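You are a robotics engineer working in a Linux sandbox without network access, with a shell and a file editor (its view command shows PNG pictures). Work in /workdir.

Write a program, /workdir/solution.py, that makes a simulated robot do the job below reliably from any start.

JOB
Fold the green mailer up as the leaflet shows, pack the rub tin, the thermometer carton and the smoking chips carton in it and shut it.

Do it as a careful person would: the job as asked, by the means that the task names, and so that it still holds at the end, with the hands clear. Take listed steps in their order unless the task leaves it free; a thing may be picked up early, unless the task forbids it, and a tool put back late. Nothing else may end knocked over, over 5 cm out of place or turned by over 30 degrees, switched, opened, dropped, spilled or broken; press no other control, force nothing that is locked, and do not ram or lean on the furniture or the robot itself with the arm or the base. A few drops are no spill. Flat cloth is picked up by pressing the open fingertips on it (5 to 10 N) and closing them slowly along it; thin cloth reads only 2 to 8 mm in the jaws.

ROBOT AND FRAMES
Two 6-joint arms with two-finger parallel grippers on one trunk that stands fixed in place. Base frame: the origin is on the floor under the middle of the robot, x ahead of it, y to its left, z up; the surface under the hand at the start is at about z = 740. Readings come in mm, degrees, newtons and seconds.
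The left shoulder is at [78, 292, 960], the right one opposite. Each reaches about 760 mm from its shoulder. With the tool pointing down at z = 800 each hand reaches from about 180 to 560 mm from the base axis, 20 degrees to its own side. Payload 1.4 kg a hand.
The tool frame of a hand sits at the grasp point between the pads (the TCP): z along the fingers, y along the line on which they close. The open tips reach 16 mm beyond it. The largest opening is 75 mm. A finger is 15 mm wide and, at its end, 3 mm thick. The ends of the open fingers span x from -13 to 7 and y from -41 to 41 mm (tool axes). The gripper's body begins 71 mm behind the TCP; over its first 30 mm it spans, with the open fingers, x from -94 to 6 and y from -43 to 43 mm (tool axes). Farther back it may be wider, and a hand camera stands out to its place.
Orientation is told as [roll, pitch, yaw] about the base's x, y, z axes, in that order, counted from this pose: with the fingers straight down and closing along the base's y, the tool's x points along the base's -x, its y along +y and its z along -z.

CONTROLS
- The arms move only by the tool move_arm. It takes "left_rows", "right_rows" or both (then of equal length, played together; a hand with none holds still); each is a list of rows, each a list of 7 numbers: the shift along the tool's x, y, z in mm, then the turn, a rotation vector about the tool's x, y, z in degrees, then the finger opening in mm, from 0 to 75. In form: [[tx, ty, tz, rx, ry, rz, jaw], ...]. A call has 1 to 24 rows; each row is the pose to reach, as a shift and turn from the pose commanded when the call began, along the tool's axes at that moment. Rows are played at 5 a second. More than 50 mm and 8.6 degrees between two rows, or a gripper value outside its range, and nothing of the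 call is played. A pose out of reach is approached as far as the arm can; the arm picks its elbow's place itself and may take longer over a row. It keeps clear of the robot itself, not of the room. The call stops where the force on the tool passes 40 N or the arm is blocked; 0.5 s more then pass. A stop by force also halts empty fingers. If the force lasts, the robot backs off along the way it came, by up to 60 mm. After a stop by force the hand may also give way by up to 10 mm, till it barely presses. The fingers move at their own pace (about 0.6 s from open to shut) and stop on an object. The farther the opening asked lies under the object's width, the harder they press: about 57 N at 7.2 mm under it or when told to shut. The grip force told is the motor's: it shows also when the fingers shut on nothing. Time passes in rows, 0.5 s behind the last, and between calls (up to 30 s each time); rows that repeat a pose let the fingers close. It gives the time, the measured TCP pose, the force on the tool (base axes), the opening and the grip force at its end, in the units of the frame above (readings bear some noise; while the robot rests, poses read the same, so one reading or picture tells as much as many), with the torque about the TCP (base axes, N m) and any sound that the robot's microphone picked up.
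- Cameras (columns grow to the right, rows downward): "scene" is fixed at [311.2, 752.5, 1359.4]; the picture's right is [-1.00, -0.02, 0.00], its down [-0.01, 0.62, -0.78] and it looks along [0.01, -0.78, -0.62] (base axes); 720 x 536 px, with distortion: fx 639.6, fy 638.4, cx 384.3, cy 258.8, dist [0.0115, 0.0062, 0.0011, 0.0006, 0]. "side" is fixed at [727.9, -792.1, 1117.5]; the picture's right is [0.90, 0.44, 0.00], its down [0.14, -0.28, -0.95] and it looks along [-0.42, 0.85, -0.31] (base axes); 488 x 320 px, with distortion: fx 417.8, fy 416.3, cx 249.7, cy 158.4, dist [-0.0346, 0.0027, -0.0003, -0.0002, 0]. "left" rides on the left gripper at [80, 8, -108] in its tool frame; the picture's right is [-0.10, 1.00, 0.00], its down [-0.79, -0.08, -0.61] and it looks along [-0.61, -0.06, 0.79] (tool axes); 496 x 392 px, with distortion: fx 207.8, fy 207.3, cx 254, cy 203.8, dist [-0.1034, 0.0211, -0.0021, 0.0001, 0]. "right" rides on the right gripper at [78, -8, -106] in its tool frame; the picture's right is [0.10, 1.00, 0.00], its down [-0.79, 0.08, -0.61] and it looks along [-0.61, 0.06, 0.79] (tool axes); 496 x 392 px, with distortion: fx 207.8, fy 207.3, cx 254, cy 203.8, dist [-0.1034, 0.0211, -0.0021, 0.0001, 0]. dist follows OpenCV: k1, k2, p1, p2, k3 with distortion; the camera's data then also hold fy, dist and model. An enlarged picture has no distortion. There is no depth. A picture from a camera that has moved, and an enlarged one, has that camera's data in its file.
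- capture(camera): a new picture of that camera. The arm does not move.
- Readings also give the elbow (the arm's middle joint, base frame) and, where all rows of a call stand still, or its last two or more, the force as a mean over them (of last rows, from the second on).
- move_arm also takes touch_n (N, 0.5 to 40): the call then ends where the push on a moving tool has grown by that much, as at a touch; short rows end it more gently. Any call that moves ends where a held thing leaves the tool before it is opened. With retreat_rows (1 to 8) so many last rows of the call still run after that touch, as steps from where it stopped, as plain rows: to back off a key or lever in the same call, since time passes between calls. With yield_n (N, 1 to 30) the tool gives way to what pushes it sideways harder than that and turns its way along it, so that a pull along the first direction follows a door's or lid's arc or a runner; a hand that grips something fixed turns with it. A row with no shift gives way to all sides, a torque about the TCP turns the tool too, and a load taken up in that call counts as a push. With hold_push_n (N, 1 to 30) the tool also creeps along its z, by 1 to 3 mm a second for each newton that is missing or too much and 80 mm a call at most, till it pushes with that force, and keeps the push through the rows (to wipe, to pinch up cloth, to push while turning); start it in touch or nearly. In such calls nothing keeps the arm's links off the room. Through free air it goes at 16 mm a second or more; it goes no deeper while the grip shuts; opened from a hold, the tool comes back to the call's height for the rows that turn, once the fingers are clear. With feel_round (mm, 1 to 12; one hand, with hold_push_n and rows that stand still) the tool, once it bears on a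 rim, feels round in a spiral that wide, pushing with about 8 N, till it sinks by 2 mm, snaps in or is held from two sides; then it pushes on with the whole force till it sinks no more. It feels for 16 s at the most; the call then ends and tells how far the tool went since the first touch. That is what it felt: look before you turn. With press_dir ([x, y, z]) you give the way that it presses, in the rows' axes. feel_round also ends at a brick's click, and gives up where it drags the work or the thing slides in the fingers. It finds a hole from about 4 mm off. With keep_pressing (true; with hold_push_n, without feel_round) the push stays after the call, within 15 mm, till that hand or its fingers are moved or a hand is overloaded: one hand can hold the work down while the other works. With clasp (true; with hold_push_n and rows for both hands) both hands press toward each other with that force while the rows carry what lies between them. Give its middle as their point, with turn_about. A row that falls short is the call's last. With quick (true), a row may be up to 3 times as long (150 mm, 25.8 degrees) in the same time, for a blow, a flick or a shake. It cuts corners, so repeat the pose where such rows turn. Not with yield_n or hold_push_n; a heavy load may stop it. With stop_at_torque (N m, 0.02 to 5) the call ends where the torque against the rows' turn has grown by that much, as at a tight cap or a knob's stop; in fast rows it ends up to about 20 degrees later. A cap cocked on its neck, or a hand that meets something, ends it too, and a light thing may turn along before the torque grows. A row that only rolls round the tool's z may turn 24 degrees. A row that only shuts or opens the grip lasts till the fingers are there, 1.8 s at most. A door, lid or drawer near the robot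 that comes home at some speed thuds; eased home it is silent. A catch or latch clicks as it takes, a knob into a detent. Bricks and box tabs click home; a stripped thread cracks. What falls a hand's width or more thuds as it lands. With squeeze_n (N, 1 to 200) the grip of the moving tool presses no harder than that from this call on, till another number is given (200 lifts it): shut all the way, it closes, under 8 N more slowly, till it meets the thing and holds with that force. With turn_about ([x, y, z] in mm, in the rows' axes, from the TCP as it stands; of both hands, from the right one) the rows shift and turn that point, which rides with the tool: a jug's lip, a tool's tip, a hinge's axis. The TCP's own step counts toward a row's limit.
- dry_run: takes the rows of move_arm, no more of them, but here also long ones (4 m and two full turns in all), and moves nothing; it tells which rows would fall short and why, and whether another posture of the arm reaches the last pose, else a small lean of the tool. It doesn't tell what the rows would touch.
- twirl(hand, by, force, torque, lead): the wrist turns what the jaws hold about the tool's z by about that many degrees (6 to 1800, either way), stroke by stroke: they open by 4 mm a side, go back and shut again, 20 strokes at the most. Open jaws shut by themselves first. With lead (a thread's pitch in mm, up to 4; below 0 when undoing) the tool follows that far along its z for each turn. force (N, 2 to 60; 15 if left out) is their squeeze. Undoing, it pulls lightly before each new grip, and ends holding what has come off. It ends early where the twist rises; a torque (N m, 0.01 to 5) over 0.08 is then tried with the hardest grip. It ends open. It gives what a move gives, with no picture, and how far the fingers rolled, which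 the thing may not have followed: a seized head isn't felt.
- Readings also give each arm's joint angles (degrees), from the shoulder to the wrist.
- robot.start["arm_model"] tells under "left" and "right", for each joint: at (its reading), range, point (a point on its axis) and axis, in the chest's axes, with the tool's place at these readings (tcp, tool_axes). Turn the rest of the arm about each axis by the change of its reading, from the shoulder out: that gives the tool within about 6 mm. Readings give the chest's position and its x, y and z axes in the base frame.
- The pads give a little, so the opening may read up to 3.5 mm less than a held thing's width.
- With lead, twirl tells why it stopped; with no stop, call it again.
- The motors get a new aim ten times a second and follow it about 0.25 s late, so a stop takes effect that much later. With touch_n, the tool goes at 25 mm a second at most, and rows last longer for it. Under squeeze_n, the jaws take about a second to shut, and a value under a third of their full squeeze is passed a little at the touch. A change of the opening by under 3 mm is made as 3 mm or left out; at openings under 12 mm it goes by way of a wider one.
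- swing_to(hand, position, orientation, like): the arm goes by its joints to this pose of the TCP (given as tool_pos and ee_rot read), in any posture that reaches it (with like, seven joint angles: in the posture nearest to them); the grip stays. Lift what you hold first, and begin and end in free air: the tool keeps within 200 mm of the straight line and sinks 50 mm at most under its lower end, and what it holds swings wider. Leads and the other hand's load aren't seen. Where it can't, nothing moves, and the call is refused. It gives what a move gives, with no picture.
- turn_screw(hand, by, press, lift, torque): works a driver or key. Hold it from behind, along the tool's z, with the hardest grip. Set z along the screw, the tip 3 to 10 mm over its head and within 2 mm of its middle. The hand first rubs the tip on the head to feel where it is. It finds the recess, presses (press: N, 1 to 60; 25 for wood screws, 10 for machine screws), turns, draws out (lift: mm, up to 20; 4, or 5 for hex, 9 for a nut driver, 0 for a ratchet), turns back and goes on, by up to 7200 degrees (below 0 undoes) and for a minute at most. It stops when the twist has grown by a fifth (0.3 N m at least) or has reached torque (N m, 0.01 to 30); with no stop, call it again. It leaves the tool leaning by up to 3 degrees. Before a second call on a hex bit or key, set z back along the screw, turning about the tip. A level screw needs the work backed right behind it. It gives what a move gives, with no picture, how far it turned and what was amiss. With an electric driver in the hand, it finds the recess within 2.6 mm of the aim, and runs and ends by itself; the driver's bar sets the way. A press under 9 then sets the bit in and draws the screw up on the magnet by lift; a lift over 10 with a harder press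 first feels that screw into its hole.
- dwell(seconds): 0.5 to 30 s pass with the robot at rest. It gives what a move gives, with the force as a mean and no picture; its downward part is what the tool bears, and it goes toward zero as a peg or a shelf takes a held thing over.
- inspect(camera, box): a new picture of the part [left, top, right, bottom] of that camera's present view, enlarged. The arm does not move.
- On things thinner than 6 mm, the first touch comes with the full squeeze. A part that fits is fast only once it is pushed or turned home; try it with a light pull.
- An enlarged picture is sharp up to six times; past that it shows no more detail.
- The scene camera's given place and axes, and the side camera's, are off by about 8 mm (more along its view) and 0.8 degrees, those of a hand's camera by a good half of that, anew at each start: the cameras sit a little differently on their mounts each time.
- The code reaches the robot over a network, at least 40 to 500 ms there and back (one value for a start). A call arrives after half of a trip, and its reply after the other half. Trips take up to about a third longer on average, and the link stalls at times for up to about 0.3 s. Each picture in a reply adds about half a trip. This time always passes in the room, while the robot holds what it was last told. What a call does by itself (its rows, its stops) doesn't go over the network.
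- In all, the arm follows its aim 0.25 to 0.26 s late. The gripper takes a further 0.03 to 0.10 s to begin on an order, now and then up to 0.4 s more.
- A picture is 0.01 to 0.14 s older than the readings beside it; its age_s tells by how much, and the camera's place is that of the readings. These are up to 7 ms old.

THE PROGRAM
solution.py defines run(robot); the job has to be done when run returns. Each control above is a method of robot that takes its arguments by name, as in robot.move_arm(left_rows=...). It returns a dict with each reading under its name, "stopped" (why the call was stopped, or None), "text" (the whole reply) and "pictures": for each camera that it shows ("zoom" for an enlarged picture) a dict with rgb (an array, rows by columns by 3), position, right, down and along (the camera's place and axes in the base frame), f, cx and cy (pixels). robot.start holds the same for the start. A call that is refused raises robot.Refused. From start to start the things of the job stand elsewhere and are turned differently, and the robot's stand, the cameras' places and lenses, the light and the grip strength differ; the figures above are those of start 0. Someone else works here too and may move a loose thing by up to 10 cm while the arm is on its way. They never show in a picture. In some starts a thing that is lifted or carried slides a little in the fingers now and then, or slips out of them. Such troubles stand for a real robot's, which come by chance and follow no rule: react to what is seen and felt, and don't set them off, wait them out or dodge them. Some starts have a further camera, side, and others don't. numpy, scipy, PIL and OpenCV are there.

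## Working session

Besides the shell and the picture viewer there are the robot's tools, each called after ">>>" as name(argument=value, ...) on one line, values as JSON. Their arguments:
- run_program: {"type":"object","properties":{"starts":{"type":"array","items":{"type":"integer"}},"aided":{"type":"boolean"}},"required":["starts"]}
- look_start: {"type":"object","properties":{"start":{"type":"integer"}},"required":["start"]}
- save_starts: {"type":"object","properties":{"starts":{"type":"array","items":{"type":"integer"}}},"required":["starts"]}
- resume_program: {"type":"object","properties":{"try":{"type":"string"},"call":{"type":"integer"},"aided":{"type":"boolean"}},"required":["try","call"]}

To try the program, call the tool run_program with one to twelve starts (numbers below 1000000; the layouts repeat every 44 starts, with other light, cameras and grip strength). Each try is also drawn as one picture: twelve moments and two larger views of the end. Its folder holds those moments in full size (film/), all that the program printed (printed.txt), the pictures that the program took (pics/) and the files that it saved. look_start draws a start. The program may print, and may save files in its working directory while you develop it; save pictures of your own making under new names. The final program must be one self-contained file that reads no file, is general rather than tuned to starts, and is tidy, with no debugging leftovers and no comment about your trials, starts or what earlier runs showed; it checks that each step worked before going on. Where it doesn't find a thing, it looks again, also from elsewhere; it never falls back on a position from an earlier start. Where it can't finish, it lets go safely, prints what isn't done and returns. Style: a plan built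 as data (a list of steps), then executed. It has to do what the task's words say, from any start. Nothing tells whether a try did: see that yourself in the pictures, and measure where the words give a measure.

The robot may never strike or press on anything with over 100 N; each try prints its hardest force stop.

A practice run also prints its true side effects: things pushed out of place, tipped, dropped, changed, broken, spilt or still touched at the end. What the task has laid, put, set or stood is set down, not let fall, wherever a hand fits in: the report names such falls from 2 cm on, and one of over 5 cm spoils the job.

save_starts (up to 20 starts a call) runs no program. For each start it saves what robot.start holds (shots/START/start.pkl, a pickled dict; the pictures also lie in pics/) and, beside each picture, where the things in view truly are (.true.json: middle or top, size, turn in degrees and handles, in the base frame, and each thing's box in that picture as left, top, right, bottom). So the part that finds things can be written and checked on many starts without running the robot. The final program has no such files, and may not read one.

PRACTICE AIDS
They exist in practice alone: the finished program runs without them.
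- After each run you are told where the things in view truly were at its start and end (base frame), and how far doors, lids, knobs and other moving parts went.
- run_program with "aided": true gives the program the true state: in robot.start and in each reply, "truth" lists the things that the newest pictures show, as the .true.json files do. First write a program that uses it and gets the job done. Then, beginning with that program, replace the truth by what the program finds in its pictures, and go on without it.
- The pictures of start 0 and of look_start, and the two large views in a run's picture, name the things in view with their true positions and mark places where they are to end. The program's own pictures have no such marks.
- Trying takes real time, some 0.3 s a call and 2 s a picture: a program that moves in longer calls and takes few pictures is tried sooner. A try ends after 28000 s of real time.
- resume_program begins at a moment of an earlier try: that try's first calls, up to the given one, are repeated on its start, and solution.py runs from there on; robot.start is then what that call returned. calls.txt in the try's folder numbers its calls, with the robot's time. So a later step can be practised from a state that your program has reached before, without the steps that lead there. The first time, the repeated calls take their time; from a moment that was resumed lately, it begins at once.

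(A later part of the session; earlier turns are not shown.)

```bash
cd /workdir && cat p/f_fold.py
```

```text
# ---------------------------------------------------------------- bringing the mailer to its place

# Places for the box's middle: the best x for the arms, and the depth needed between it and the leaflet.
BACK_PLACE, FRONT_PLACE, WORK_PLACE = (376, 315), (382, 240), (430, 0)


def place_for(rig, place):
    return on_table(min(place[0], rig.free_to - place[1]), 0, -90)


def is_at(rig, goal, distance, angle):
    return all(np.less(apart(rig.box, goal), (distance, angle)))


def sliding_path(rig, goal):
    """Places of the blank from here to the goal, turning about its middle and keeping off the leaflet."""
    start, end = apply(rig.box, BLANK_MIDDLE), apply(goal, BLANK_MIDDLE)
    turn = wrapped(yaw_of(goal) - yaw_of(rig.box))
    limit = max(rig.free_to - 15, *(apply(B, BLANK_RIM)[:, 0].max() for B in (rig.box, goal)))
    count = int(max(np.linalg.norm(end - start) / 14, abs(turn) / 4)) + 1
    path = []
    for t in np.linspace(0, 1, count + 1):
        B = pose(start + t * (end - start), rot("z", yaw_of(rig.box) + t * turn)) @ pose(-BLANK_MIDDLE, np.eye(3))
        path.append(shifted(B, [min(0, limit - apply(B, BLANK_RIM)[:, 0].max()), 0, 0]))
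    return path


def sliding_tilt(hand, point):
    return np.clip((from_shoulder(hand, point)[0] - 400) / 5, 0, 35)


def sliding_axes(rig, hand, point):
    """The hand leans off the walls once they stand, and else as its reach needs."""
    if walls_begun(rig):
        return aimed(-90 * HANDS[hand], 30, -90 * HANDS[hand])
    return aimed(from_shoulder(hand, point)[1], sliding_tilt(hand, point), 0)


def walls_begun(rig):
    return max(rig.angles.get("front", 0), rig.angles.get("back", 0)) > 5


def choose_stroke(rig, path):
    """The two points of the blank that the hands can take farthest along the path, and how far that is."""
    if walls_begun(rig):
        spots = np.array([(-210, 0, 5.0), (210, 0, 5.0)])
    else:
        outline = BLANK.astype(np.float32)
        spots = np.array([(x, y, 5.0) for x in np.arange(-210.0, 211, 35) for y in np.arange(-90.0, 270, 30)
                          if cv2.pointPolygonTest(outline, (x, y), True) > 18])
    places = np.array([apply(B, spots) for B in path])
    fine = {hand: np.array([[p[0] > 285 + 1.3 * sliding_tilt(hand, p) and from_shoulder(hand, p)[0] < 585
                             and s * p[1] > -110 for p in points] for points in places])
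            for hand, s in HANDS.items()}
    gap = places[:, :, None, 1] - places[:, None, :, 1]
    steps = np.cumprod(fine["left"][:, :, None] & fine["right"][:, None] & (gap > 150), 0).sum(0)
    off_middle = np.linalg.norm((spots[:, None] + spots) / 2 - BLANK_MIDDLE, axis=2)
    merit = 100 * steps + np.minimum(gap[0], 260) / 4 - off_middle / 4
    left, right = np.unravel_index(merit.argmax(), merit.shape)
    return {"left": places[:steps[left, right], left], "right": places[:steps[left, right], right]}


def carried_along(before, after):
    """The motion on the table that takes a pair of points to another."""
    (x0, y0, _), (x1, y1, _) = before[1] - before[0], after[1] - after[0]
    R = rot("z", np.degrees(np.arctan2(y1, x1) - np.arctan2(y0, x0)))
    return pose((np.mean(after, 0) - R @ np.mean(before, 0)) * [1, 1, 0], R)


def slide(rig, place):
    """Slides and turns the blank under a fingertip of each hand to its place for the next fold."""
    goal = place_for(rig, place)
    for _ in range(12):
        rig.look(*HANDS, "scene", slack=(15, 5), **{name: 3 for name in ("front", "back") if name in rig.angles})
        if is_at(rig, goal, 11, 3.5):
            return
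        path = sliding_path(rig, goal)
        tracks = choose_stroke(rig, path)
        if len(tracks["left"]) < 2:
            raise Trouble("the hands do not reach the blank")
        ways = {hand: [rig.from_base(placed(point, sliding_axes(rig, hand, point))) for point in track]
                for hand, track in tracks.items()}
        rig.move(**{hand: way[0].moved(0, 0, 110) for hand, way in ways.items()}, jaw=0, squeeze_n=20)
        ends = drag(rig, 6, **ways)
        lift(rig, *HANDS, up=110)
        rig.move(**rig.goal, jaw=75, hold=3)
        rig.box = carried_along([tracks[hand][0] for hand in HANDS], [ends[hand] for hand in HANDS]) @ rig.box
    raise Trouble("the blank does not slide to its place")


# ---------------------------------------------------------------- the front and the back wall

def hold_flat(rig):
    """The left hand holds the blank's left side down with both fingertips."""
    press(rig, 26, left=placed([-215, 0, 5], leaning(33, 0, 0), HEEL).opened(66))


def let_flat_go(rig):
    lift(rig, "left")
    park(rig, "left")


def follow_hold(rig, hand_before, box_before):
    """The blank goes where the soft arm that holds it gives way to."""
    hand = rig.tool("left")
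    R = rot("z", 1.15 * rotvec(hand[:3, :3] @ hand_before[:3, :3].T)[2])
    x, y, _ = apply(hand, HEEL) + R @ (box_before[:3, 3] - apply(hand_before, HEEL))
    rig.box = pose([x, y, TABLE], R @ box_before[:3, :3])


def pinch_up(rig, wall, up_to):
    """Gives a flat wall its first bend.

    One fingertip presses on the card beside the crease, the other bears on the edge of the wall's ear,
    and the hand rolls over the first. Tells whether the ear stayed between the fingers.
    """
    s = 1 if wall == "back" else -1
    outer, inner = np.array([0.5, -37.5 * s, 16]), np.array([0.5, 39 * s, 16])

    def over(height):
        return placed([108, 122.5 * s, height], aimed(90 * s, -3, 180), outer)

    def rolled(tilt, newtons=30):
        return placed([108, 46.2 * s, 5.5], aimed(90 * s, tilt, 180), inner).pressing(newtons)

    rig.go("right", [over(70), over(14)], jaw=75, hold=3)
    rig.look("right", pivot=outer, slack=(10, 3), **{wall: 2})
    rig.exactly("right", over(8), axes=(1, 1, 0))
    rig.go("right", [replace(rolled(-3, newtons), at=TIP) for newtons in (0, 4, 12)], step=4, hold=1)
    level = np.degrees(np.arcsin(s * rig.now("right").T[1, 2]))
    rig.go("right", rolled(level), step=10, hold=2)
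    tilt = 0
    for tilts, jaw, squeeze in (((0, 0, 0), 50, 4), ((1, 2, 3, 4, 5), 50, 4), ((5, 5, 7, 9), 46, 8),
                                (range(12, 25, 3), 42, 9), (range(27, up_to + 1, 3), 38, 11)):
        rig.go("right", [rolled(level + t) for t in tilts], jaw=jaw, squeeze_n=squeeze, hold=1)
        tilt = tilts[-1]
        #D if tilt > 20 or rig.width("right") < 62: trace(rig, f"pinch {tilt}", "right")
        if rig.width("right") < 62:
            break
    held = rig.width("right") >= 62
    rig.go("right", rolled(level + tilt, 6), jaw=75, hold=1)
    rig.go("right", rolled(level + tilt - 4, 0).moved(5, -12 * s, 25), step=15)
    rig.angles[wall] = max(rig.angles.get(wall, 0), 0.5 * (tilt - 18))
    return held


def behind_lid(angle, radius=195, x=52):
    """The shut fingers, reaching in from the right, behind the back wall and lid at this angle."""
    heading, tilt, spin = keyed(angle, [(13, 155, 60, 75), (70, 162, 60, 90), (90, 165, 60, 110),
                                        (130, 171, 45, 150), (170, 178, 30, 178)])
    c, s = cs(angle)
    R = aimed(heading, tilt, spin)
    gap = 6 + 22 * max(0, -R[:, 2] @ [0, -s, c]) / abs(R[0, 2])
    return placed([x, 51.5 + radius * c + gap * s, max(7, 1.5 + radius * s - gap * c)], R)


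def lid_elevation(rig):
    """The angle about the back crease at which the lid's flap is, sag included."""
    _, y, z = on_panel(rig.angles, "tuck", 0, 246.5)[0]
    return np.degrees(np.arctan2(z, y - 51.5))


def look_behind_lid(rig):
    elevation = lid_elevation(rig)
    rig.go("right", [placed([190, 110, 80 + elevation], aimed(160, 60, 75)),
                     behind_lid(max(10, elevation - 5), x=150)], jaw=0, squeeze_n=20, hold=3)
    back = rig.angles["back"]
    rig.look("right", "scene", guesses=({}, {"back": back - 8}, {"back": back + 8}), back=6, lid=3, tuck=2)


def swing_lid(rig, top):
    """Swings the back wall up by a finger behind the lid's flap."""
    before = rig.tool("left"), rig.box
    start = max(2.5, lid_elevation(rig) - 10)
    rig.go("right", [behind_lid(start + 3.5, x=105), behind_lid(start, x=100), behind_lid(start, x=60)], step=12)
    angles = np.arange(top, start + 4, -7)[::-1]
    for part in np.array_split(angles, len(angles) // 7 + 1):
        rig.go("right", [behind_lid(a, x=np.interp(a, [10, 40], [60, 48])) for a in part], step=20, hold=1)
        follow_hold(rig, *before)
    #D trace(rig, "swung", "right")


def start_back_wall(rig):
    """Bends the back wall half way up, which takes the lid off the table."""
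    park(rig, *HANDS)
    rig.look(*HANDS, guesses=({}, {"back": 15}, {"back": 50}), back=6, lid=2)
    hold_flat(rig)
    for _ in range(4):
        if lid_elevation(rig) < 5:
            pinch_up(rig, "back", 51)
            rig.go("right", placed([170, 40, 70], aimed(120, 48, 130)), step=15)
        look_behind_lid(rig)
        if lid_elevation(rig) >= 5:
            break
        park(rig, "right")
    else:
        raise Trouble("the back wall does not come off the table")
    swing_lid(rig, 120)
    rig.go("right", [behind_lid(a, x=48) for a in range(110, 45, -10)] + [behind_lid(48, x=175)], step=25)
    park(rig, "right")
    rig.angles["back"] = 55
    rig.look("right", "scene", guesses=({}, {"back": 40}, {"back": 20}), back=10, lid=4, tuck=2)
    if rig.angles["back"] < 35:
        raise Trouble("the back wall fell back")
    let_flat_go(rig)


def start_front_wall(rig):
    """Bends the front wall so far that a finger can take its edge."""
    park(rig, *HANDS)
    rig.look(*HANDS, front=5, back=4, lid=2)
    hold_flat(rig)
    for _ in range(4):
        if rig.angles["front"] > 5.5:
            let_flat_go(rig)
            return
        pinch_up(rig, "front", 36)
        park(rig, "right")
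        rig.look("right", front=5, back=2)
    raise Trouble("the front wall does not come off the table")


def bear_down(rig, s, effort):
    """Overbends the back (s = 1) or front wall (s = -1) under the finger, since the crease springs back.

    The effort is the angle to go to; what it has over 170 degrees is made up by holding on for longer.
    """
    start = rig.now("right")
    origin = apply(start.T, HEEL)
    radius = np.hypot(s * origin[1] - 51.5, origin[2] - 1.5)
    for force in np.arange(4, 27, 1.5):
        _, y, z = apply(rig.now("right").T, HEEL)
        angle = np.degrees(np.arctan2(max(0, z - 1.5), s * y - 51.5))
        if angle > min(effort, 173) - 1.5:
            break
        along, across = cs(min(158, angle + 4, effort - 4))
        push = np.array([0, -0.7 * s * across, along])
        point = [origin[0], s * (51.5 + radius * along), 1.5 + radius * across]
        rig.go("right", replace(placed(point, start.T[:3, :3], HEEL), force=force * push / np.linalg.norm(push)),
               step=8, hold=1)
    rig.wait(np.clip(1.5 * (effort - angle), 1, 30))
    #D trace(rig, f"bear {effort:.0f} a={angle:.0f} f={force}", "right")
    rig.go("right", rig.now("right"), step=10)


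def set_wall(rig, wall, overbend, upright):
    """Overbends a wall, a little more each time, until it stands by itself at the angle upright."""
    park(rig, *HANDS)
    rig.look(*HANDS, "scene", guesses=({}, {wall: 50}, {wall: 80}), front=5, back=5, lid=3)
    if rig.angles[wall] > upright - 3:
        return
    hold_flat(rig)
    ears = {f"{side}_{wall}_ear": 10 for side in HANDS}
    effort = 155
    for _ in range(6):
        overbend(rig, effort)
        park(rig, "right")
        rig.angles.update({wall: 80}, **{ear: -10 for ear in ears})
        rig.look("right", "scene", guesses=({}, {wall: 90}, {wall: 55}), lid=4, **{"front": 3, "back": 3, wall: 8}, **ears)
        if rig.angles[wall] > upright - 3:
            break
        effort += min(20, (upright - rig.angles[wall]) / 0.6)
    let_flat_go(rig)
    if rig.angles[wall] < upright - 8:
        raise Trouble(f"the {wall} wall does not stay up")


def overbend_back(rig, effort):
    look_behind_lid(rig)
    swing_lid(rig, 130)
    rig.go("right", [behind_lid(128, 160, 48), behind_lid(130, 125, 45), behind_lid(135, 80, 40)], step=15, hold=1)
    bear_down(rig, 1, effort)
    rig.go("right", [behind_lid(a, 90, 45) for a in (140, 125, 110)]
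           + [behind_lid(100, 150), behind_lid(90), behind_lid(75), behind_lid(75, x=175)], step=25)


def before_front(angle, push=0.0, beyond=0.0):
    """The fingers on the front wall's edge, and from 65 degrees on against its face."""
    c, s = cs(angle)
    outward, normal = np.array([0, -c, s]), np.array([0, s, c])
    over = np.clip((angle - 65) / 15, 0, 1)
    way = placed(np.array([-10, -51.5, 1.5]) + (71.5 - 8 * over + beyond) * outward - 1.5 * normal,
                 leaning(-28, np.interp(angle, [10, 90], [22, 15]), 180), np.array([3, -3.8, 11 + 6 * over]))
    return replace(way, force=push * normal - np.interp(angle, [15, 60], [2.5, 0]) * outward)


def overbend_front(rig, effort):
    def clear_of_edge():
        front = rig.angles["front"]
        start = max(7, front) if front < 35 else front - 20
        return start, before_front(start, beyond=8).pressing(0)

    way = clear_of_edge()[1]
    rig.go("right", [way.moved(40, -10, 90), way.moved(0, -5, 20)], jaw=0, squeeze_n=20, hold=3)
    rig.look("right", front=2, back=3)
    start, way = clear_of_edge()
    rig.exactly("right", way)
    rig.go("right", before_front(start), step=5, hold=1)
    rig.go("right", [before_front(a, min(1 + 0.14 * (a - start), np.interp(a, [50, 90], [4.5, 3])))
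                     for a in (*np.arange(start + 4, 50, 4), *np.arange(130, max(50, start), -8)[::-1])], step=10, hold=1)
    bear_down(rig, -1, effort)
    rig.go("right", [before_front(a).pressing(0) for a in np.linspace(135, 70, 6)], step=15)
    rig.go("right", placed([60, -85, 120], leaning(-28, 15, 180), HEEL))


# ---------------------------------------------------------------- the ears and the side walls

def grip(rig, hand, way, approach, squeeze):
    """Comes in with the fingers apart and shuts them on the card. Ways are the right hand's."""
    rig.as_right(hand, [way.moved(*approach), way], jaw=40, hold=1)
    rig.as_right(hand, way, jaw=0, squeeze_n=squeeze, hold=3)


def on_front_wall(angle):
    point = on_panel({"front": angle}, "front", 50, -98, 1.5)[0]
    return placed(point, leaning(-30, 90 - angle, 180))


def clamp_front(rig, hand, newtons):
    """Grips the front wall upright, brings the box to the working place by it, and holds it down."""
    grip(rig, hand, on_front_wall(rig.angles["front"]), (0, 0, 60), 25)
    upright = on_front_wall(88)
    rig.as_right(hand, upright, step=6)
    rig.angles["front"] = 88
    if not is_at(rig, place_for(rig, WORK_PLACE), 8, 2.5):
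        rig.box = place_for(rig, WORK_PLACE)
        rig.as_right(hand, upright, step=10, turn=3, hold=2)
    rig.as_right(hand, upright.pressing(newtons), step=6, hold=1)


def clamp_back_ear(rig, hand):
    """Grips the folded back ear so that the back wall is upright, and holds the box down."""
    def on_ear(back):
        point = on_panel({"back": back, "right_back_ear": 90}, "right_back_ear", 114, 77.5)[0]
        way = placed(point, leaning(0, back - 45, 90))
        return replace(way, at=apply(inv(way.T), [90, 45, 0]))

    grip(rig, hand, on_ear(rig.angles["back"]), (0, -37, 75), 30)
    rig.as_right(hand, [on_ear(88), on_ear(88).pressing(12)], step=6, hold=1)
    rig.angles["back"] = 88


def unclamp(rig, hand):
    here = rig.now(hand)
    rig.go(hand, [rig.goal[hand].pressing(0)], step=8)
    rig.go(hand, rig.goal[hand], jaw=30, hold=2)
    rig.go(hand, rig.goal[hand].moved(*(-45 * here.T[:3, 2] + 35 * UP)))
    park(rig, hand)


def centre_box(rig):
    """Brings the box back to the working place if it has wandered off."""
    if not is_at(rig, place_for(rig, WORK_PLACE), 18, 5):
        clamp_front(rig, "right", 0)
        unclamp(rig, "right")
        rig.look(*HANDS, front=3, back=3, lid=3)


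def against_ear(wall, wall_angle, angle, push=0.0, gap=0.0, radius=38):
    """The shut fingers low on the outer face of a right ear."""
    if wall == "back":
        y = 51.5 + np.interp(angle, [0, 60, 140], [22, 23, 22])
        R = aimed(*keyed(angle, [(0, 178, 58, 100), (70, 165, 57, 80), (170, 130, 56, 48)]))
        downward = push * np.interp(angle, [30, 90], [0, 0.5])
    else:
        y, downward = -69.5, 0
        R = aimed(*keyed(angle, [(0, 120, 32, 18), (70, 150, 26, 18), (170, 200, 20, 18)]))
    ear = f"right_{wall}_ear"
    point, normal = on_panel({wall: wall_angle, ear: angle}, ear, 90 + radius, y)
    facing = np.tanh(3 * normal @ R)
    way = placed(point - gap * normal, R, np.array([0.5 + 6 * facing[0], 3.3 * facing[1], 17.5]))
    return replace(way, force=push * normal - downward * UP)


def push_ear(rig, hand, wall):
    """Pushes an ear round nearly flat onto its wall; it springs back to a right angle."""
    ear, wall_angle = f"{hand}_{wall}_ear", rig.angles[wall]
    start = rig.angles[ear] - (0 if rig.angles[ear] < 10 else 10)

    def at(angle, **options):
        return against_ear(wall, np.interp(angle, [0, 60], [wall_angle, max(wall_angle, 88)]), angle, **options)

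    if wall == "back":
        before = [placed([200, 20, 90], aimed(165, 45, 85)), at(min(start, 0), gap=18, radius=80).moved(0, 0, 10)]
        after = placed([160, 5, 40], aimed(165, 55, 80))
    else:
        before = [placed([170, -50, 100], aimed(150, 25, 30)), at(min(start, 0), gap=18).moved(0, 0, 55)]
        after = at(62, gap=3).moved(0, 0, 70)
    rig.as_right(hand, before + [at(min(start, 0), gap=18)], jaw=0, squeeze_n=20, hold=1)
    rig.as_right(hand, [at(a, push=np.interp(a, [100, 150], [2.3, 3]) * (a >= start))
                        for a in np.arange(168, min(start, 0) - 5, -10)[::-1]], step=10, hold=2)
    #D trace(rig, "ear", hand)
    rig.as_right(hand, [at(a) for a in np.linspace(168, 70, 7)], step=15)
    rig.as_right(hand, after)
    rig.angles[ear] = 86


def fold_ears(rig, hand):
    """Folds in both ears of one side while the other hand holds the front wall."""
    holder = OTHER[hand]
    park(rig, *HANDS)
    rig.look(*HANDS, front=4, back=4, lid=3)
    clamp_front(rig, holder, 18)
    ears = {wall: f"{hand}_{wall}_ear" for wall in ("back", "front")}
    for _ in range(4):
        guesses = [{}] + [{ear: angle} for ear in ears.values() for angle in (-15, 35)]
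        rig.look(hand, guesses=guesses, back=5, lid=3, **{ear: 10 for ear in ears.values()})
        open_ears = [wall for wall, ear in ears.items() if rig.angles[ear] < 68]
        if not open_ears:
            unclamp(rig, holder)
            return
        for wall in open_ears:
            push_ear(rig, hand, wall)
        park(rig, hand)
    raise Trouble(f"the {hand} ears do not stay in")


# stage: outer wall's angle, inner wall's bend, place of the finger on it, the hand's two leans, opening
ROLL = [(0, 5, 4, 49, 60, 0, 0), (1, 16, 12, 49, 58, 0, 0), (2, 35, 15, 49, 52, 6, 0),
        (3, 60, 15, 48, 42, 15, 0), (4, 86, 17, 48, 32, 25, 40), (5, 90, 52, 48, 24, 32, 72),
        (6, 90, 92, 49, 16, 32, 0), (7, 90, 120, 51, 7, 32, 0), (8, 90, 145, 53, 0, 32, 0),
        (9, 90, 165, 55, -5, 32, 0), (10, 90, 180, 57, -7, 32, 0)]


def rolling(stage):
    """The leading finger carries the inner wall up and over; the trailing one then backs the outer wall."""
    outer, bend, radius, tilt, lean, jaw = keyed(stage, ROLL)

    def direction(angle):
        return np.array([cs(angle)[0], 0, cs(angle)[1]])

    along, normal = direction(outer + bend), direction(outer + bend + 90)
    point = np.array([93.2, -5, 1.5]) + 71.1 * direction(outer) + 7 * direction(outer + bend / 3) + radius * along
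    point -= normal * (1.5 + (69.3 - radius) * np.tan(np.radians(max(0, 90 - tilt - outer - bend))))
    if stage > 5:
        span = 94.7 + np.interp(stage, [5, 6, 7], [30, 4, -2]) - point[0]
        c, s = cs(tilt)
        jaw = min(72, span / c if tilt > 0 else span * c - (72 - point[2]) * s)
    R = rot("y", tilt) @ leaning(0, lean, 90)
    at = np.array([np.interp(stage, [1, 4], [0.5, 5]), jaw / 2 + 1.7 + 1.7 * np.tanh(3 * normal @ R[:, 1]), 17.5])
    if stage <= 6:
        force = np.interp(stage, [3, 5], [1.6, 2.5]) * normal + np.interp(stage, [2, 3, 5, 6], [-1.5, 0, 0, 1]) * along
    else:
        force = np.array([np.interp(stage, [6, 8], [-1, 0]), 0, -3.5])
    return replace(placed(point, R, at), force=force, jaw=jaw)


def get_under_side(rig, hand, held_y):
    """The holding hand tips the box, so that this hand's fingers can slide under the flat side."""
    holder = OTHER[hand]
    edge = np.array([-93.0 * HANDS[holder], 0, 0])
    level = replace(rig.now(holder), T=rig.goal[holder].T)

    def tipped(angle):
        return replace(level, T=turned(rot("y", -angle * HANDS[holder]), edge) @ level.T)

    def flat_hand(x, z):
        return placed([x, 0, z], leaning(-60, 0, 90))

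    rig.go(holder, [level, tipped(4.5), tipped(9)], step=8)
    rig.as_right(hand, [flat_hand(275, 90), flat_hand(265, 12)], jaw=0, squeeze_n=40, hold=1)
    #D trace(rig, "tipped", hand)
    rig.as_right(hand, flat_hand(220, 9), step=15, hold=1)
    held = replace(level, at=apply(inv(level.T), edge + [0, held_y, 0]))
    rig.go(holder, [tipped(4.5), level, held.pressing(14)], step=8, hold=1)


def roll_side(rig, hand):
    """Raises a side's outer wall and rolls its inner wall over the ears, till the tab sits in its slot."""
    holder = OTHER[hand]
    outer, ridge, inner = (f"{hand}_{part}" for part in ("outer", "ridge", "inner"))
    done = {outer: 90, ridge: 82, inner: 98}
    half_done = [{outer: 45, ridge: 10, inner: 10}, {outer: 50, ridge: 45, inner: 45}, {outer: 70, ridge: 60, inner: 50}]

    def is_rolled(*cameras):
        rig.look(*cameras, guesses=[{}, done, dict.fromkeys(done, 0), *half_done],
                 front=4, back=4, lid=3, **dict.fromkeys(done, 8))
        return abs(rig.angles[outer] - 90) < 8 and rig.angles[ridge] + rig.angles[inner] > 150

    park(rig, *HANDS)
    if is_rolled(*HANDS):
        rig.angles.update(done)
        return
    first = rig.angles.get(f"{holder}_outer", 0) < 45
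    if first:
        clamp_back_ear(rig, holder)
    else:
        clamp_front(rig, holder, 14)
    rig.look(hand, slack=(6, 3), front=2, back=2, **dict.fromkeys(done, 2))
    get_under_side(rig, hand, 45 if first else -50)
    for start, end in ((1, 12), (13, 21), (22, 30)):
        rig.as_right(hand, [rolling(third / 3) for third in range(start, end + 1)], step=14, hold=1)
        #D trace(rig, f"roll {end // 3}", hand)
    over = rolling(10).pressing(0).opened(None)
    rig.as_right(hand, over, jaw=0, squeeze_n=8, hold=3)
    rig.as_right(hand, over.pressing(8), step=5, hold=1)
    #D trace(rig, "squeezed", hand)
    rig.as_right(hand, over, jaw=40, hold=2)
    rig.as_right(hand, over.moved(0, -30, 90))
    park(rig, hand)
    unclamp(rig, holder)
    if not is_rolled(*HANDS):
        raise Trouble(f"the {hand} side did not lock")
    rig.angles.update(done)
```

```bash
cd /workdir && cat p/g_things.py p/h_plan.py p/z_dev.py
```

```text
# ---------------------------------------------------------------- handling the things

HAND_POINTS = np.array([[x, s * y, z] for s in (-1, 1) for x, y, z in (
    (-95, 60, -60), (-45, 60, -60), (7, 60, -60), (-95, 43, -100), (55, 15, -120), (100, 19, -108),
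    (100, 19, -130), (0, 40, 16))])
TABLE_SIDE = 432.0  # things are set down no farther out than this


def patch(xs, ys):
    return np.array([(x, y, 0) for x in np.arange(xs[0], xs[1] + 1, 10.0) for y in np.arange(ys[0], ys[1] + 1, 10.0)])


BLANK_PATCH = np.array([p for p in patch((-240, 240), (-120, 290))
                        if cv2.pointPolygonTest(BLANK.astype(np.float32), p[:2], False) >= 0]
                       + [(x, y, 0) for x, y in BLANK_POINTS[::6]])


def footprint(name, count=7):
    length, width, _ = THINGS[name].size
    return np.array([(x * length / 2, y * width / 2, 0)
                     for x in np.linspace(-1, 1, count) for y in np.linspace(-1, 1, count // 2)])


def gap_to(room, name, places):
    """How far the thing, at each of these places, is from the room (a tree of points on the table)."""
    points = footprint(name)
    return room.query(np.array([apply(place, points) for place in places]), distance_upper_bound=60)[0].min(1)


def other_things(rig, name):
    return np.vstack([apply(rig.things[other], footprint(other, 21)) if other != name and other not in rig.packed
                      else np.zeros((1, 3)) for other in THINGS])


def room_to_slide(rig):
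    return np.vstack([apply(B, BLANK_PATCH) for B in sliding_path(rig, place_for(rig, BACK_PLACE))])


def room_to_fold(rig):
    """What the blank and the low parts of the hands sweep over while the mailer is folded."""
    first, last = place_for(rig, WORK_PLACE if walls_begun(rig) else BACK_PLACE), place_for(rig, WORK_PLACE)
    blank = BLANK_PATCH[BLANK_PATCH[:, 1] < 60] if walls_begun(rig) else BLANK_PATCH
    room = [apply(between(first, last, t), blank) for t in np.linspace(0, 1, 6)]
    room += [apply(last, patch((-355, 355), (-15, 105)))]
    return np.vstack(room if walls_begun(rig) else room + [apply(first, patch((50, 240), (0, 310)))])


def fits(rig, hand, way, margin=7):
    """Whether the arm reaches a way, with the hand clear of the robot's shelf and of the standing box."""
    points = apply(way.T, HAND_POINTS)
    ahead, _, height = apply(rig.box, points).T
    x, y, z = points.T
    at_shelf = (ahead < 175 + margin) & (height < TABLE + 138 + margin)
    at_walls = (np.abs(x) < 110 + margin) & (np.abs(y) < 65 + margin) & (z < 80)
    at_lid = (np.abs(x) < 150 + margin) & (np.abs(y - 60) < 25 + margin) & (z < 250)
    if at_shelf.any() or walls_begun(rig) and (at_walls | at_lid).any():
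        return False
    return joint_room(rig.joints_for(hand, way)) > margin


@dataclass
class Grasp:
    """The fingers across a thing's width, tilted along it so that the hand's body rises."""
    hand: str
    tilt: float
    turned_round: bool

    def at(self, rig, place, up=0.0):
        """The way for the thing to be at this place of the base frame, or that far above it."""
        P = place @ pose([0, 0, up], rot("z", 180 * self.turned_round))
        return rig.from_base(placed(apply(P, [-6, 0, 6.5]), P[:3, :3] @ leaning(self.tilt, 0, 0), HEEL))

    def fits(self, rig, place, heights=(0, 60)):
        return all(fits(rig, self.hand, self.at(rig, place, up)) for up in heights)


def hand_for(place):
    return "left" if place[1, 3] > 0 else "right"


def grasp_for(rig, name, place):
    """A way to grip the thing at this place, or None."""
    beside = apply(place, [[0, s * (THINGS[name].size[1] / 2 + 10), 0] for s in (-1, 1)])
    if cKDTree(other_things(rig, name)).query(beside)[0].min() < 12:
        return None
    grasps = (Grasp(hand_for(place), tilt, turned_round) for tilt in (10, 20, 30) for turned_round in (False, True))
    return next((grasp for grasp in grasps if grasp.fits(rig, place, (0, 100))), None)


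def come_over(rig, hand, ways, **options):
    """Goes to ways over the table, by a detour if the box or a joint's stop is in the straight way."""
    here, side = rig.now(hand).T, -HANDS[hand]
    axes = here[:3, :3], ways[0].T[:3, :3], leaning(0, 20, 90)
    for detour in [[], *([Way(pose([side * x, y, z], R))] for z in (max(here[2, 3], 110), 170)
                         for x in (265, 320, 220) for y in (-20, -80) for R in axes)]:
        if all(fits(rig, hand, way) for way in detour) and all(
                fits(rig, hand, rig.from_base(Way(T)), 2) for T, _ in rig.rows_for(hand, detour + ways[:1], 25, 10, 0)[1:]):
            rig.go(hand, detour + ways, **options)
            return
    rig.go(hand, ways, **options)


def look_at_thing(rig, hand, name, floor=TABLE):
    found = find_thing(rig.view(hand), THINGS[name], floor)
    #D log("  near", name[:3], found and round(found[0], 1), found and thing_error(name, found[1]), tell())
    return found and found[1]


def sight(rig, hand, name):
    """Measures a thing's place from close by, and tells whether it was where it was thought to be."""
    before, place = rig.things[name], look_at_thing(rig, hand, name)
    if place is None:
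        overlook(rig, [name])
        return False
    turn = wrapped(yaw_of(place) - yaw_of(before), 180)
    rig.things[name] = on_table(*place[:2, 3], yaw_of(before) + turn)
    return apart(before, place)[0] < 12 and abs(turn) < 8


def nudges(rig, name):
    """Pairs of ways that slide a thing under a fingertip to a place where it can be gripped."""
    start, hand = rig.things[name], hand_for(rig.things[name])
    blank = apply(rig.box, BLANK_PATCH[np.abs(BLANK_PATCH).max(1) < 110] if walls_begun(rig) else BLANK_PATCH)
    outward = from_shoulder(hand, start[:3, 3])[1]
    leans = [(outward, tilt, 0) for tilt in (0, 20, 38)] + [(180, tilt, 0) for tilt in (20, 30)]
    for room in (cKDTree(np.vstack([blank, other_things(rig, name)])), cKDTree(blank)):
        for distance, heading in product(range(55, 200, 30), range(0, 360, 20)):
            path = [shifted(start, np.r_[cs(heading), 0] * d) for d in np.linspace(0, distance, 9)]
            gaps, (x, y, _) = gap_to(room, name, path), path[-1][:3, 3]
            if (gaps.min() < min(gaps[0], 12) or x < rig.free_from or abs(y) > max(400, abs(start[1, 3]) - 20)
                    or not all(grasp_for(rig, name, place) for place in path[-2:])):
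                continue
            for lean in leans:
                ways = [rig.from_base(placed(apply(place, [0, 0, THINGS[name].size[2] + 1.5]), aimed(*lean)))
                        for place in (start, path[-1])]
                if all(fits(rig, hand, way.moved(0, 0, up)) for way in ways for up in (0, 110)):
                    yield ways, path[-1]


def nudge(rig, name):
    hand = hand_for(rig.things[name])
    ways, end = next(nudges(rig, name), (None, None))
    if ways is None:
        raise Trouble(f"no hand gets at the {name}")
    come_over(rig, hand, [ways[0].moved(0, 0, 110), ways[0].moved(0, 0, 60)], jaw=75, hold=3)
    before = rig.things[name]
    if not sight(rig, hand, name):
        return
    ways = [way.moved(*(rig.things[name][:3, 3] - before[:3, 3]) @ rig.box[:3, :3]) for way in ways]
    rig.go(hand, rig.goal[hand], jaw=0, squeeze_n=20)
    count = int(apart(ways[0].T, ways[1].T)[0] / 14) + 2
    drag(rig, 5, **{hand: [Way(between(ways[0].T, ways[1].T, t)) for t in np.linspace(0, 1, count)]})
    lift(rig, hand, up=60)
    rig.go(hand, rig.goal[hand], jaw=75, hold=3)
    rig.things[name] = end
    sight(rig, hand, name)


def check_hold(rig, hand, name):
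    if abs(rig.width(hand) + 1 - THINGS[name].size[1]) > 4.5:
        raise Trouble(f"the {name} is not in the fingers")


def take(rig, name):
    """Grips a thing where it lies and lifts it."""
    for _ in range(7):
        grasp = grasp_for(rig, name, rig.things[name])
        if grasp is None:
            nudge(rig, name)
            continue
        hand = grasp.hand
        come_over(rig, hand, [grasp.at(rig, rig.things[name], up) for up in (100, 50)], jaw=75, hold=3)
        if sight(rig, hand, name):
            break
    else:
        raise Trouble(f"the {name} does not keep its place")
    place, width = rig.things[name], THINGS[name].size[1]
    rig.go(hand, grasp.at(rig, place, 18), jaw=min(75, width + 20))
    rig.exactly(hand, grasp.at(rig, place, 1))
    rig.go(hand, rig.goal[hand], jaw=width - 10, squeeze_n=12, hold=6)
    #D trace(rig, "gripped", hand)
    check_hold(rig, hand, name)
    rig.go(hand, [grasp.at(rig, place, 10), grasp.at(rig, place, 40)], step=15, carrying=True)
    check_hold(rig, hand, name)
    return grasp


def set_down(rig, hand, name, way, up):
    """Lowers a held thing onto its place, lets it go and rises."""
    rig.go(hand, way.moved(0, 0, 8), step=15, carrying=True)
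    check_hold(rig, hand, name)
    rig.go(hand, way.pressing(2), step=4, hold=2, carrying=True)
    #D trace(rig, "down", hand)
    rig.go(hand, way.pressing(1), jaw=THINGS[name].size[1] + 7, hold=3)
    rig.go(hand, [way.moved(0, 0, 20), way.moved(0, 0, up)], step=20)


def place_aside(rig, name, grasp, rooms):
    """The best place on the table for a held thing: clear of the first room, and if it can be, of the others."""
    places = [on_table(x, HANDS[grasp.hand] * y, yaw) for x, y, yaw in product(
        np.arange(rig.free_from, rig.free_to - 60, 12), range(405, 120, -12), range(0, 180, 45))]
    places = [place for place in places if np.abs(apply(place, footprint(name))[:, 1]).max() <= TABLE_SIDE + 2]
    apart_from_things = gap_to(cKDTree(other_things(rig, name)), name, places)
    gaps = [gap_to(cKDTree(room), name, places) for room in rooms]
    off_best_reach = np.abs([from_shoulder(grasp.hand, place[:3, 3])[0] - 350 for place in places])
    merit = (100 * np.minimum(apart_from_things, 24) + 20 * np.minimum(gaps[0], 18) + 5 * np.minimum(np.min(gaps, 0), 18)
             + np.minimum(np.min(gaps, 0), 30) - off_best_reach / 20)
    for index in np.argsort(-merit):
        for place in (places[index], places[index] @ pose([0, 0, 0], rot("z", 180))):
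            if grasp.fits(rig, place, (0, 100)):
                return place
    return rig.things[name]


def clear_away(rig, *rooms):
    """Sets aside the things that lie in the first of these rooms, which the next steps need."""
    rooms = [room(rig) for room in rooms]
    needed = cKDTree(rooms[0])
    for _ in range(6):
        overlook(rig, list(THINGS))
        gaps = {name: gap_to(needed, name, [place])[0] for name, place in rig.things.items()}
        in_way = [name for name in THINGS if gaps[name] < 10]
        if not in_way:
            return
        name = min(in_way, key=lambda n: grasp_for(rig, n, rig.things[n]) is None)
        grasp = take(rig, name)
        place = place_aside(rig, name, grasp, rooms)
        come_over(rig, grasp.hand, [grasp.at(rig, place, 40)], step=25, turn=6, carrying=True)
        set_down(rig, grasp.hand, name, grasp.at(rig, place), 60)
        rig.things[name] = place
    if min(gaps.values()) < 5:
        raise Trouble("there is no room for the things beside the mailer")


def lies_in_box(rig, name, floor, first):
    """Looks into the box from above: whether the thing lies level in it at this height."""
    above = placed([0, -20, 115], leaning(-5, 6, 180), HEEL)
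    for hand in (first, OTHER[first]):
        rig.as_right(hand, [above, above.opened(75)], hold=3)
        place = look_at_thing(rig, hand, name, TABLE + floor)
        park(rig, hand)
        if place is not None and (np.abs(apply(inv(rig.box) @ place, footprint(name))[:, :2]) < [88, 52]).all():
            return True
    return False


def pack(rig, name):
    """Lays a thing in the box, on those that are there."""
    floor = 3 + sum(THINGS[below].size[2] for below in rig.packed)
    look_at_lid(rig)
    if rig.carried != name or not lies_in_box(rig, name, floor, "right"):
        centre_box(rig)
        if rig.carried == name:
            overlook(rig, [name])
            park(rig, *HANDS)
        rig.carried = name
        grasp = take(rig, name)
        hand, side = grasp.hand, -HANDS[grasp.hand]

        def over(x, y, z):
            R = rot("x", 3) @ rot("z", 180 * ((hand == "right") != grasp.turned_round))
            return grasp.at(rig, rig.box @ pose([side * x, y, z], R))

        rig.go(hand, grasp.at(rig, rig.things[name], 95), step=25, carrying=True)
        come_over(rig, hand, [over(170, -30, 95), over(130, -25, 95)], step=25, turn=6, hold=3, carrying=True)
        check_hold(rig, hand, name)
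        rig.look(*HANDS, slack=(10, 3), back=2, lid=3)
        rig.go(hand, over(0, -12, 92), step=25, carrying=True)
        rig.exactly(hand, over(0, 2, 80), axes=(1, 1, 0))
        correction = rig.goal[hand].T[:3, 3] - over(0, 2, 80).T[:3, 3]
        set_down(rig, hand, name, over(0, 2, floor).moved(*correction), 85 - floor)
        if not lies_in_box(rig, name, floor, hand):
            raise Trouble(f"the {name} does not lie in the box")
    rig.packed.append(name)


def stand_back(rig):
    raise_hands(rig, *HANDS)


# ---------------------------------------------------------------- the plan

@dataclass
class Step:
    """A part of the job. It checks its own work, and raises Trouble if that is not right."""
    name: str
    action: Callable
    arguments: tuple = ()
    tries: int = 3


PLAN = [
    Step("find the mailer", find_blank),
    Step("calibrate the arms", calibrate),
    Step("find the things", survey),
    Step("clear the blank's way", clear_away, (room_to_slide, room_to_fold)),
    Step("bring the blank before the robot", slide, (BACK_PLACE,)),
    Step("clear the room for folding", clear_away, (room_to_fold,)),
    Step("start the back wall", start_back_wall),
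    Step("slide the blank on", slide, (FRONT_PLACE,)),
    Step("start the front wall", start_front_wall),
    Step("stand the back wall up", set_wall, ("back", overbend_back, 86)),
    Step("slide the blank to the working place", slide, (WORK_PLACE,)),
    Step("stand the front wall up", set_wall, ("front", overbend_front, 89.5)),
    Step("fold the right ears in", fold_ears, ("right",)),
    Step("fold the left ears in", fold_ears, ("left",)),
    Step("roll the right side over", roll_side, ("right",)),
    Step("roll the left side over", roll_side, ("left",)),
    *(Step(f"pack the {name}", pack, (name,), tries=4) for name in THINGS),
    Step("bend the lid's flap", bend_tuck),
    Step("start the lid's wings", start_wings),
    Step("fold the lid's wings", finish_wings),
    Step("shut the lid", shut_lid),
    Step("take the hands away", stand_back),
]


def carry_out(rig, step):
    """Tries a step until it has worked; returns the last trouble if it never did."""
    trouble = None
    for _ in range(step.tries):
        try:
            #D begin(rig, step)
            step.action(rig, *step.arguments)
            return None
        except (Trouble, rig.robot.Refused) as error:
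            trouble = error
            #D log("  TROUBLE", str(error)[:200], tell(rig))
            let_go(rig)
    return trouble


def run(robot):
    rig = Rig(robot)
    for number, step in enumerate(PLAN):
        trouble = carry_out(rig, step)
        if trouble is not None:
            print(f"Could not {step.name}: {trouble}.")
            print("Not done: " + "; ".join(left.name for left in PLAN[number:]) + ".")
            return
    print("The mailer is folded, packed and shut.")


# ================= development only
import pickle, base64, re, time, traceback
np.set_printoptions(precision=1, suppress=True, linewidth=250)
LOG = open('log.txt', 'a'); TRUTH = {}; SHOWN = {}
def log(*a): print(re.sub(r'\[ +', '[', re.sub(r'(?<=\S)  +', ' ', ' '.join(map(str, a)))), file=LOG, flush=True)
SHORT = {'front': 'fw', 'back': 'bw', 'lid': 'l', 'tuck': 'tf'}
for _s in HANDS: SHORT.update({f'{_s}_{a}': _s[0] + b for a, b in dict(front_ear='fe', back_ear='be', wing='lw', outer='ow', ridge='wt', inner='iw').items()})
class Spy:
    def __init__(s, robot): s.r = robot; s.start = robot.start; s.Refused = robot.Refused; s.t = 0; s.note(robot.start)
    def note(s, r):
        th = r.get('truth', []); th = th['things'] if isinstance(th, dict) else th; s.t = r.get('time', s.t)
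        for t in th:
            if 'now' in t: TRUTH[''.join(w[0] for w in t['name'].split()[2:])] = t['now']
            else: TRUTH[t['name']] = t
        for l in r.get('text', '').split('\n'):
            if any(t in l for t in ('click', 'thud', 'sound', 'heard')): log('   >>', l[:100])
        return r
    def __getattr__(s, n): return lambda **k: s.note(getattr(s.r, n)(**k))
def tell(rig=None, every=False):
    A = {n: v for n, v in TRUTH.items() if not isinstance(v, dict)}; m = TRUTH.get('green mailer')
    if m: A = dict(x=m['centre'][0], y=m['centre'][1], yaw=m['yaw'], tilt=m['tilt'], **A)
    o = [n for n in A if abs(A[n] - (0 if every else SHOWN.get(n, 0))) > 1.5]; SHOWN.update({n: A[n] for n in o})
    for n in THINGS:
        t = TRUTH.get(n)
        if t:
            v = [*map(int, t['centre']), int(t['yaw']), int(t['tilt'])]
            if np.abs(np.subtract(v, SHOWN.get(n, 0))).max() > 2.5: SHOWN[n] = v; A[n[:3]] = v; o.append(n[:3])
    return '{' + ' '.join(f'{n}={A[n]:.0f}' if np.ndim(A[n]) == 0 else f'{n}={",".join(map(str, A[n]))}' for n in o) + '}'
def ints(v): return ','.join(str(int(round(x))) for x in v)
def trace(rig, label, *hands):
    o = ''
    for h in hands:
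        w = rig.goal[h]; p = apply(rig.now(h).T, w.at); F = np.array(rig.reply.get(h + '_mean force', rig.reply[h + '_wrist_force'])) @ rig.box[:3, :3]
        o += f" {h[0]} {ints(p)} e {ints(p - apply(w.T, w.at))} F {ints(F)} w{rig.width(h):.0f}"
    log('  ' + label + o, tell())
def seen(rig, cameras, views, fit, free):
    m = TRUTH.get('green mailer'); e = ''
    if m: e = ints([*(fit.box[:2, 3] - m['centre'][:2]), wrapped(yaw_of(fit.box) - m['yaw'])])
    A = ' '.join(f"{SHORT[n]}={fit.angles[n]:.0f}" + (f"!{TRUTH[SHORT[n]]:.0f}" if abs(TRUTH.get(SHORT[n], fit.angles[n]) - fit.angles[n]) > 3.5 else '') for n in free)
    D = ' '.join(ints(apply(D, v.pivot) - v.pivot) for D, v in zip(fit.camera_moves, views))
    log('  look', ''.join(c[0] for c in cameras) if not isinstance(cameras, str) else cameras, f"{fit.matched}/{fit.missed} e {e} d {D} {A}", tell())
def thing_error(n, P): return ints([*(P[:2, 3] - TRUTH[n]['centre'][:2]), wrapped(yaw_of(P) - TRUTH[n]['yaw'], 180)]) if n in TRUTH else ints(P[:2, 3])
def seen_things(rig, names): log('  things', *[f"{n[:3]} {thing_error(n, rig.things[n])}" for n in names], tell())
def begin(rig, step):
    k = PLAN.index(step); st = {n: v for n, v in rig.__dict__.items() if n not in ('robot', 'reply', 'goal')}
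    st['goal'] = {h: dict(w.__dict__) for h, w in rig.goal.items()}; st['step'] = k
    import os
    name = f'step{k}'
    while os.path.exists(name + '.pkl'): name += 'r'
    pickle.dump(st, open(name + '.pkl', 'wb')); log(f'## {name[4:]} {step.name} t={rig.robot.t}', tell())
STATE = None; UNTIL = 99
def run(robot):
    rig = Rig.__new__(Rig); spy = Spy(robot); first = 0
    if STATE:
        st = pickle.loads(base64.b64decode(STATE)); first = st.pop('step'); rig.__dict__.update(st); rig.goal = {h: Way(**w) for h, w in st['goal'].items()}; rig.robot = spy; rig.reply = robot.start
    else: rig.__init__(spy)
    try:
        for step in PLAN[first:UNTIL + 1]:
            if carry_out(rig, step) is not None: log('FAILED', step.name, tell(every=True)); return
        if UNTIL + 1 < len(PLAN): begin(rig, PLAN[UNTIL + 1])
        log('END', spy.t, tell(every=True))
    except Exception: log('CRASH', traceback.format_exc()[-900:])
```

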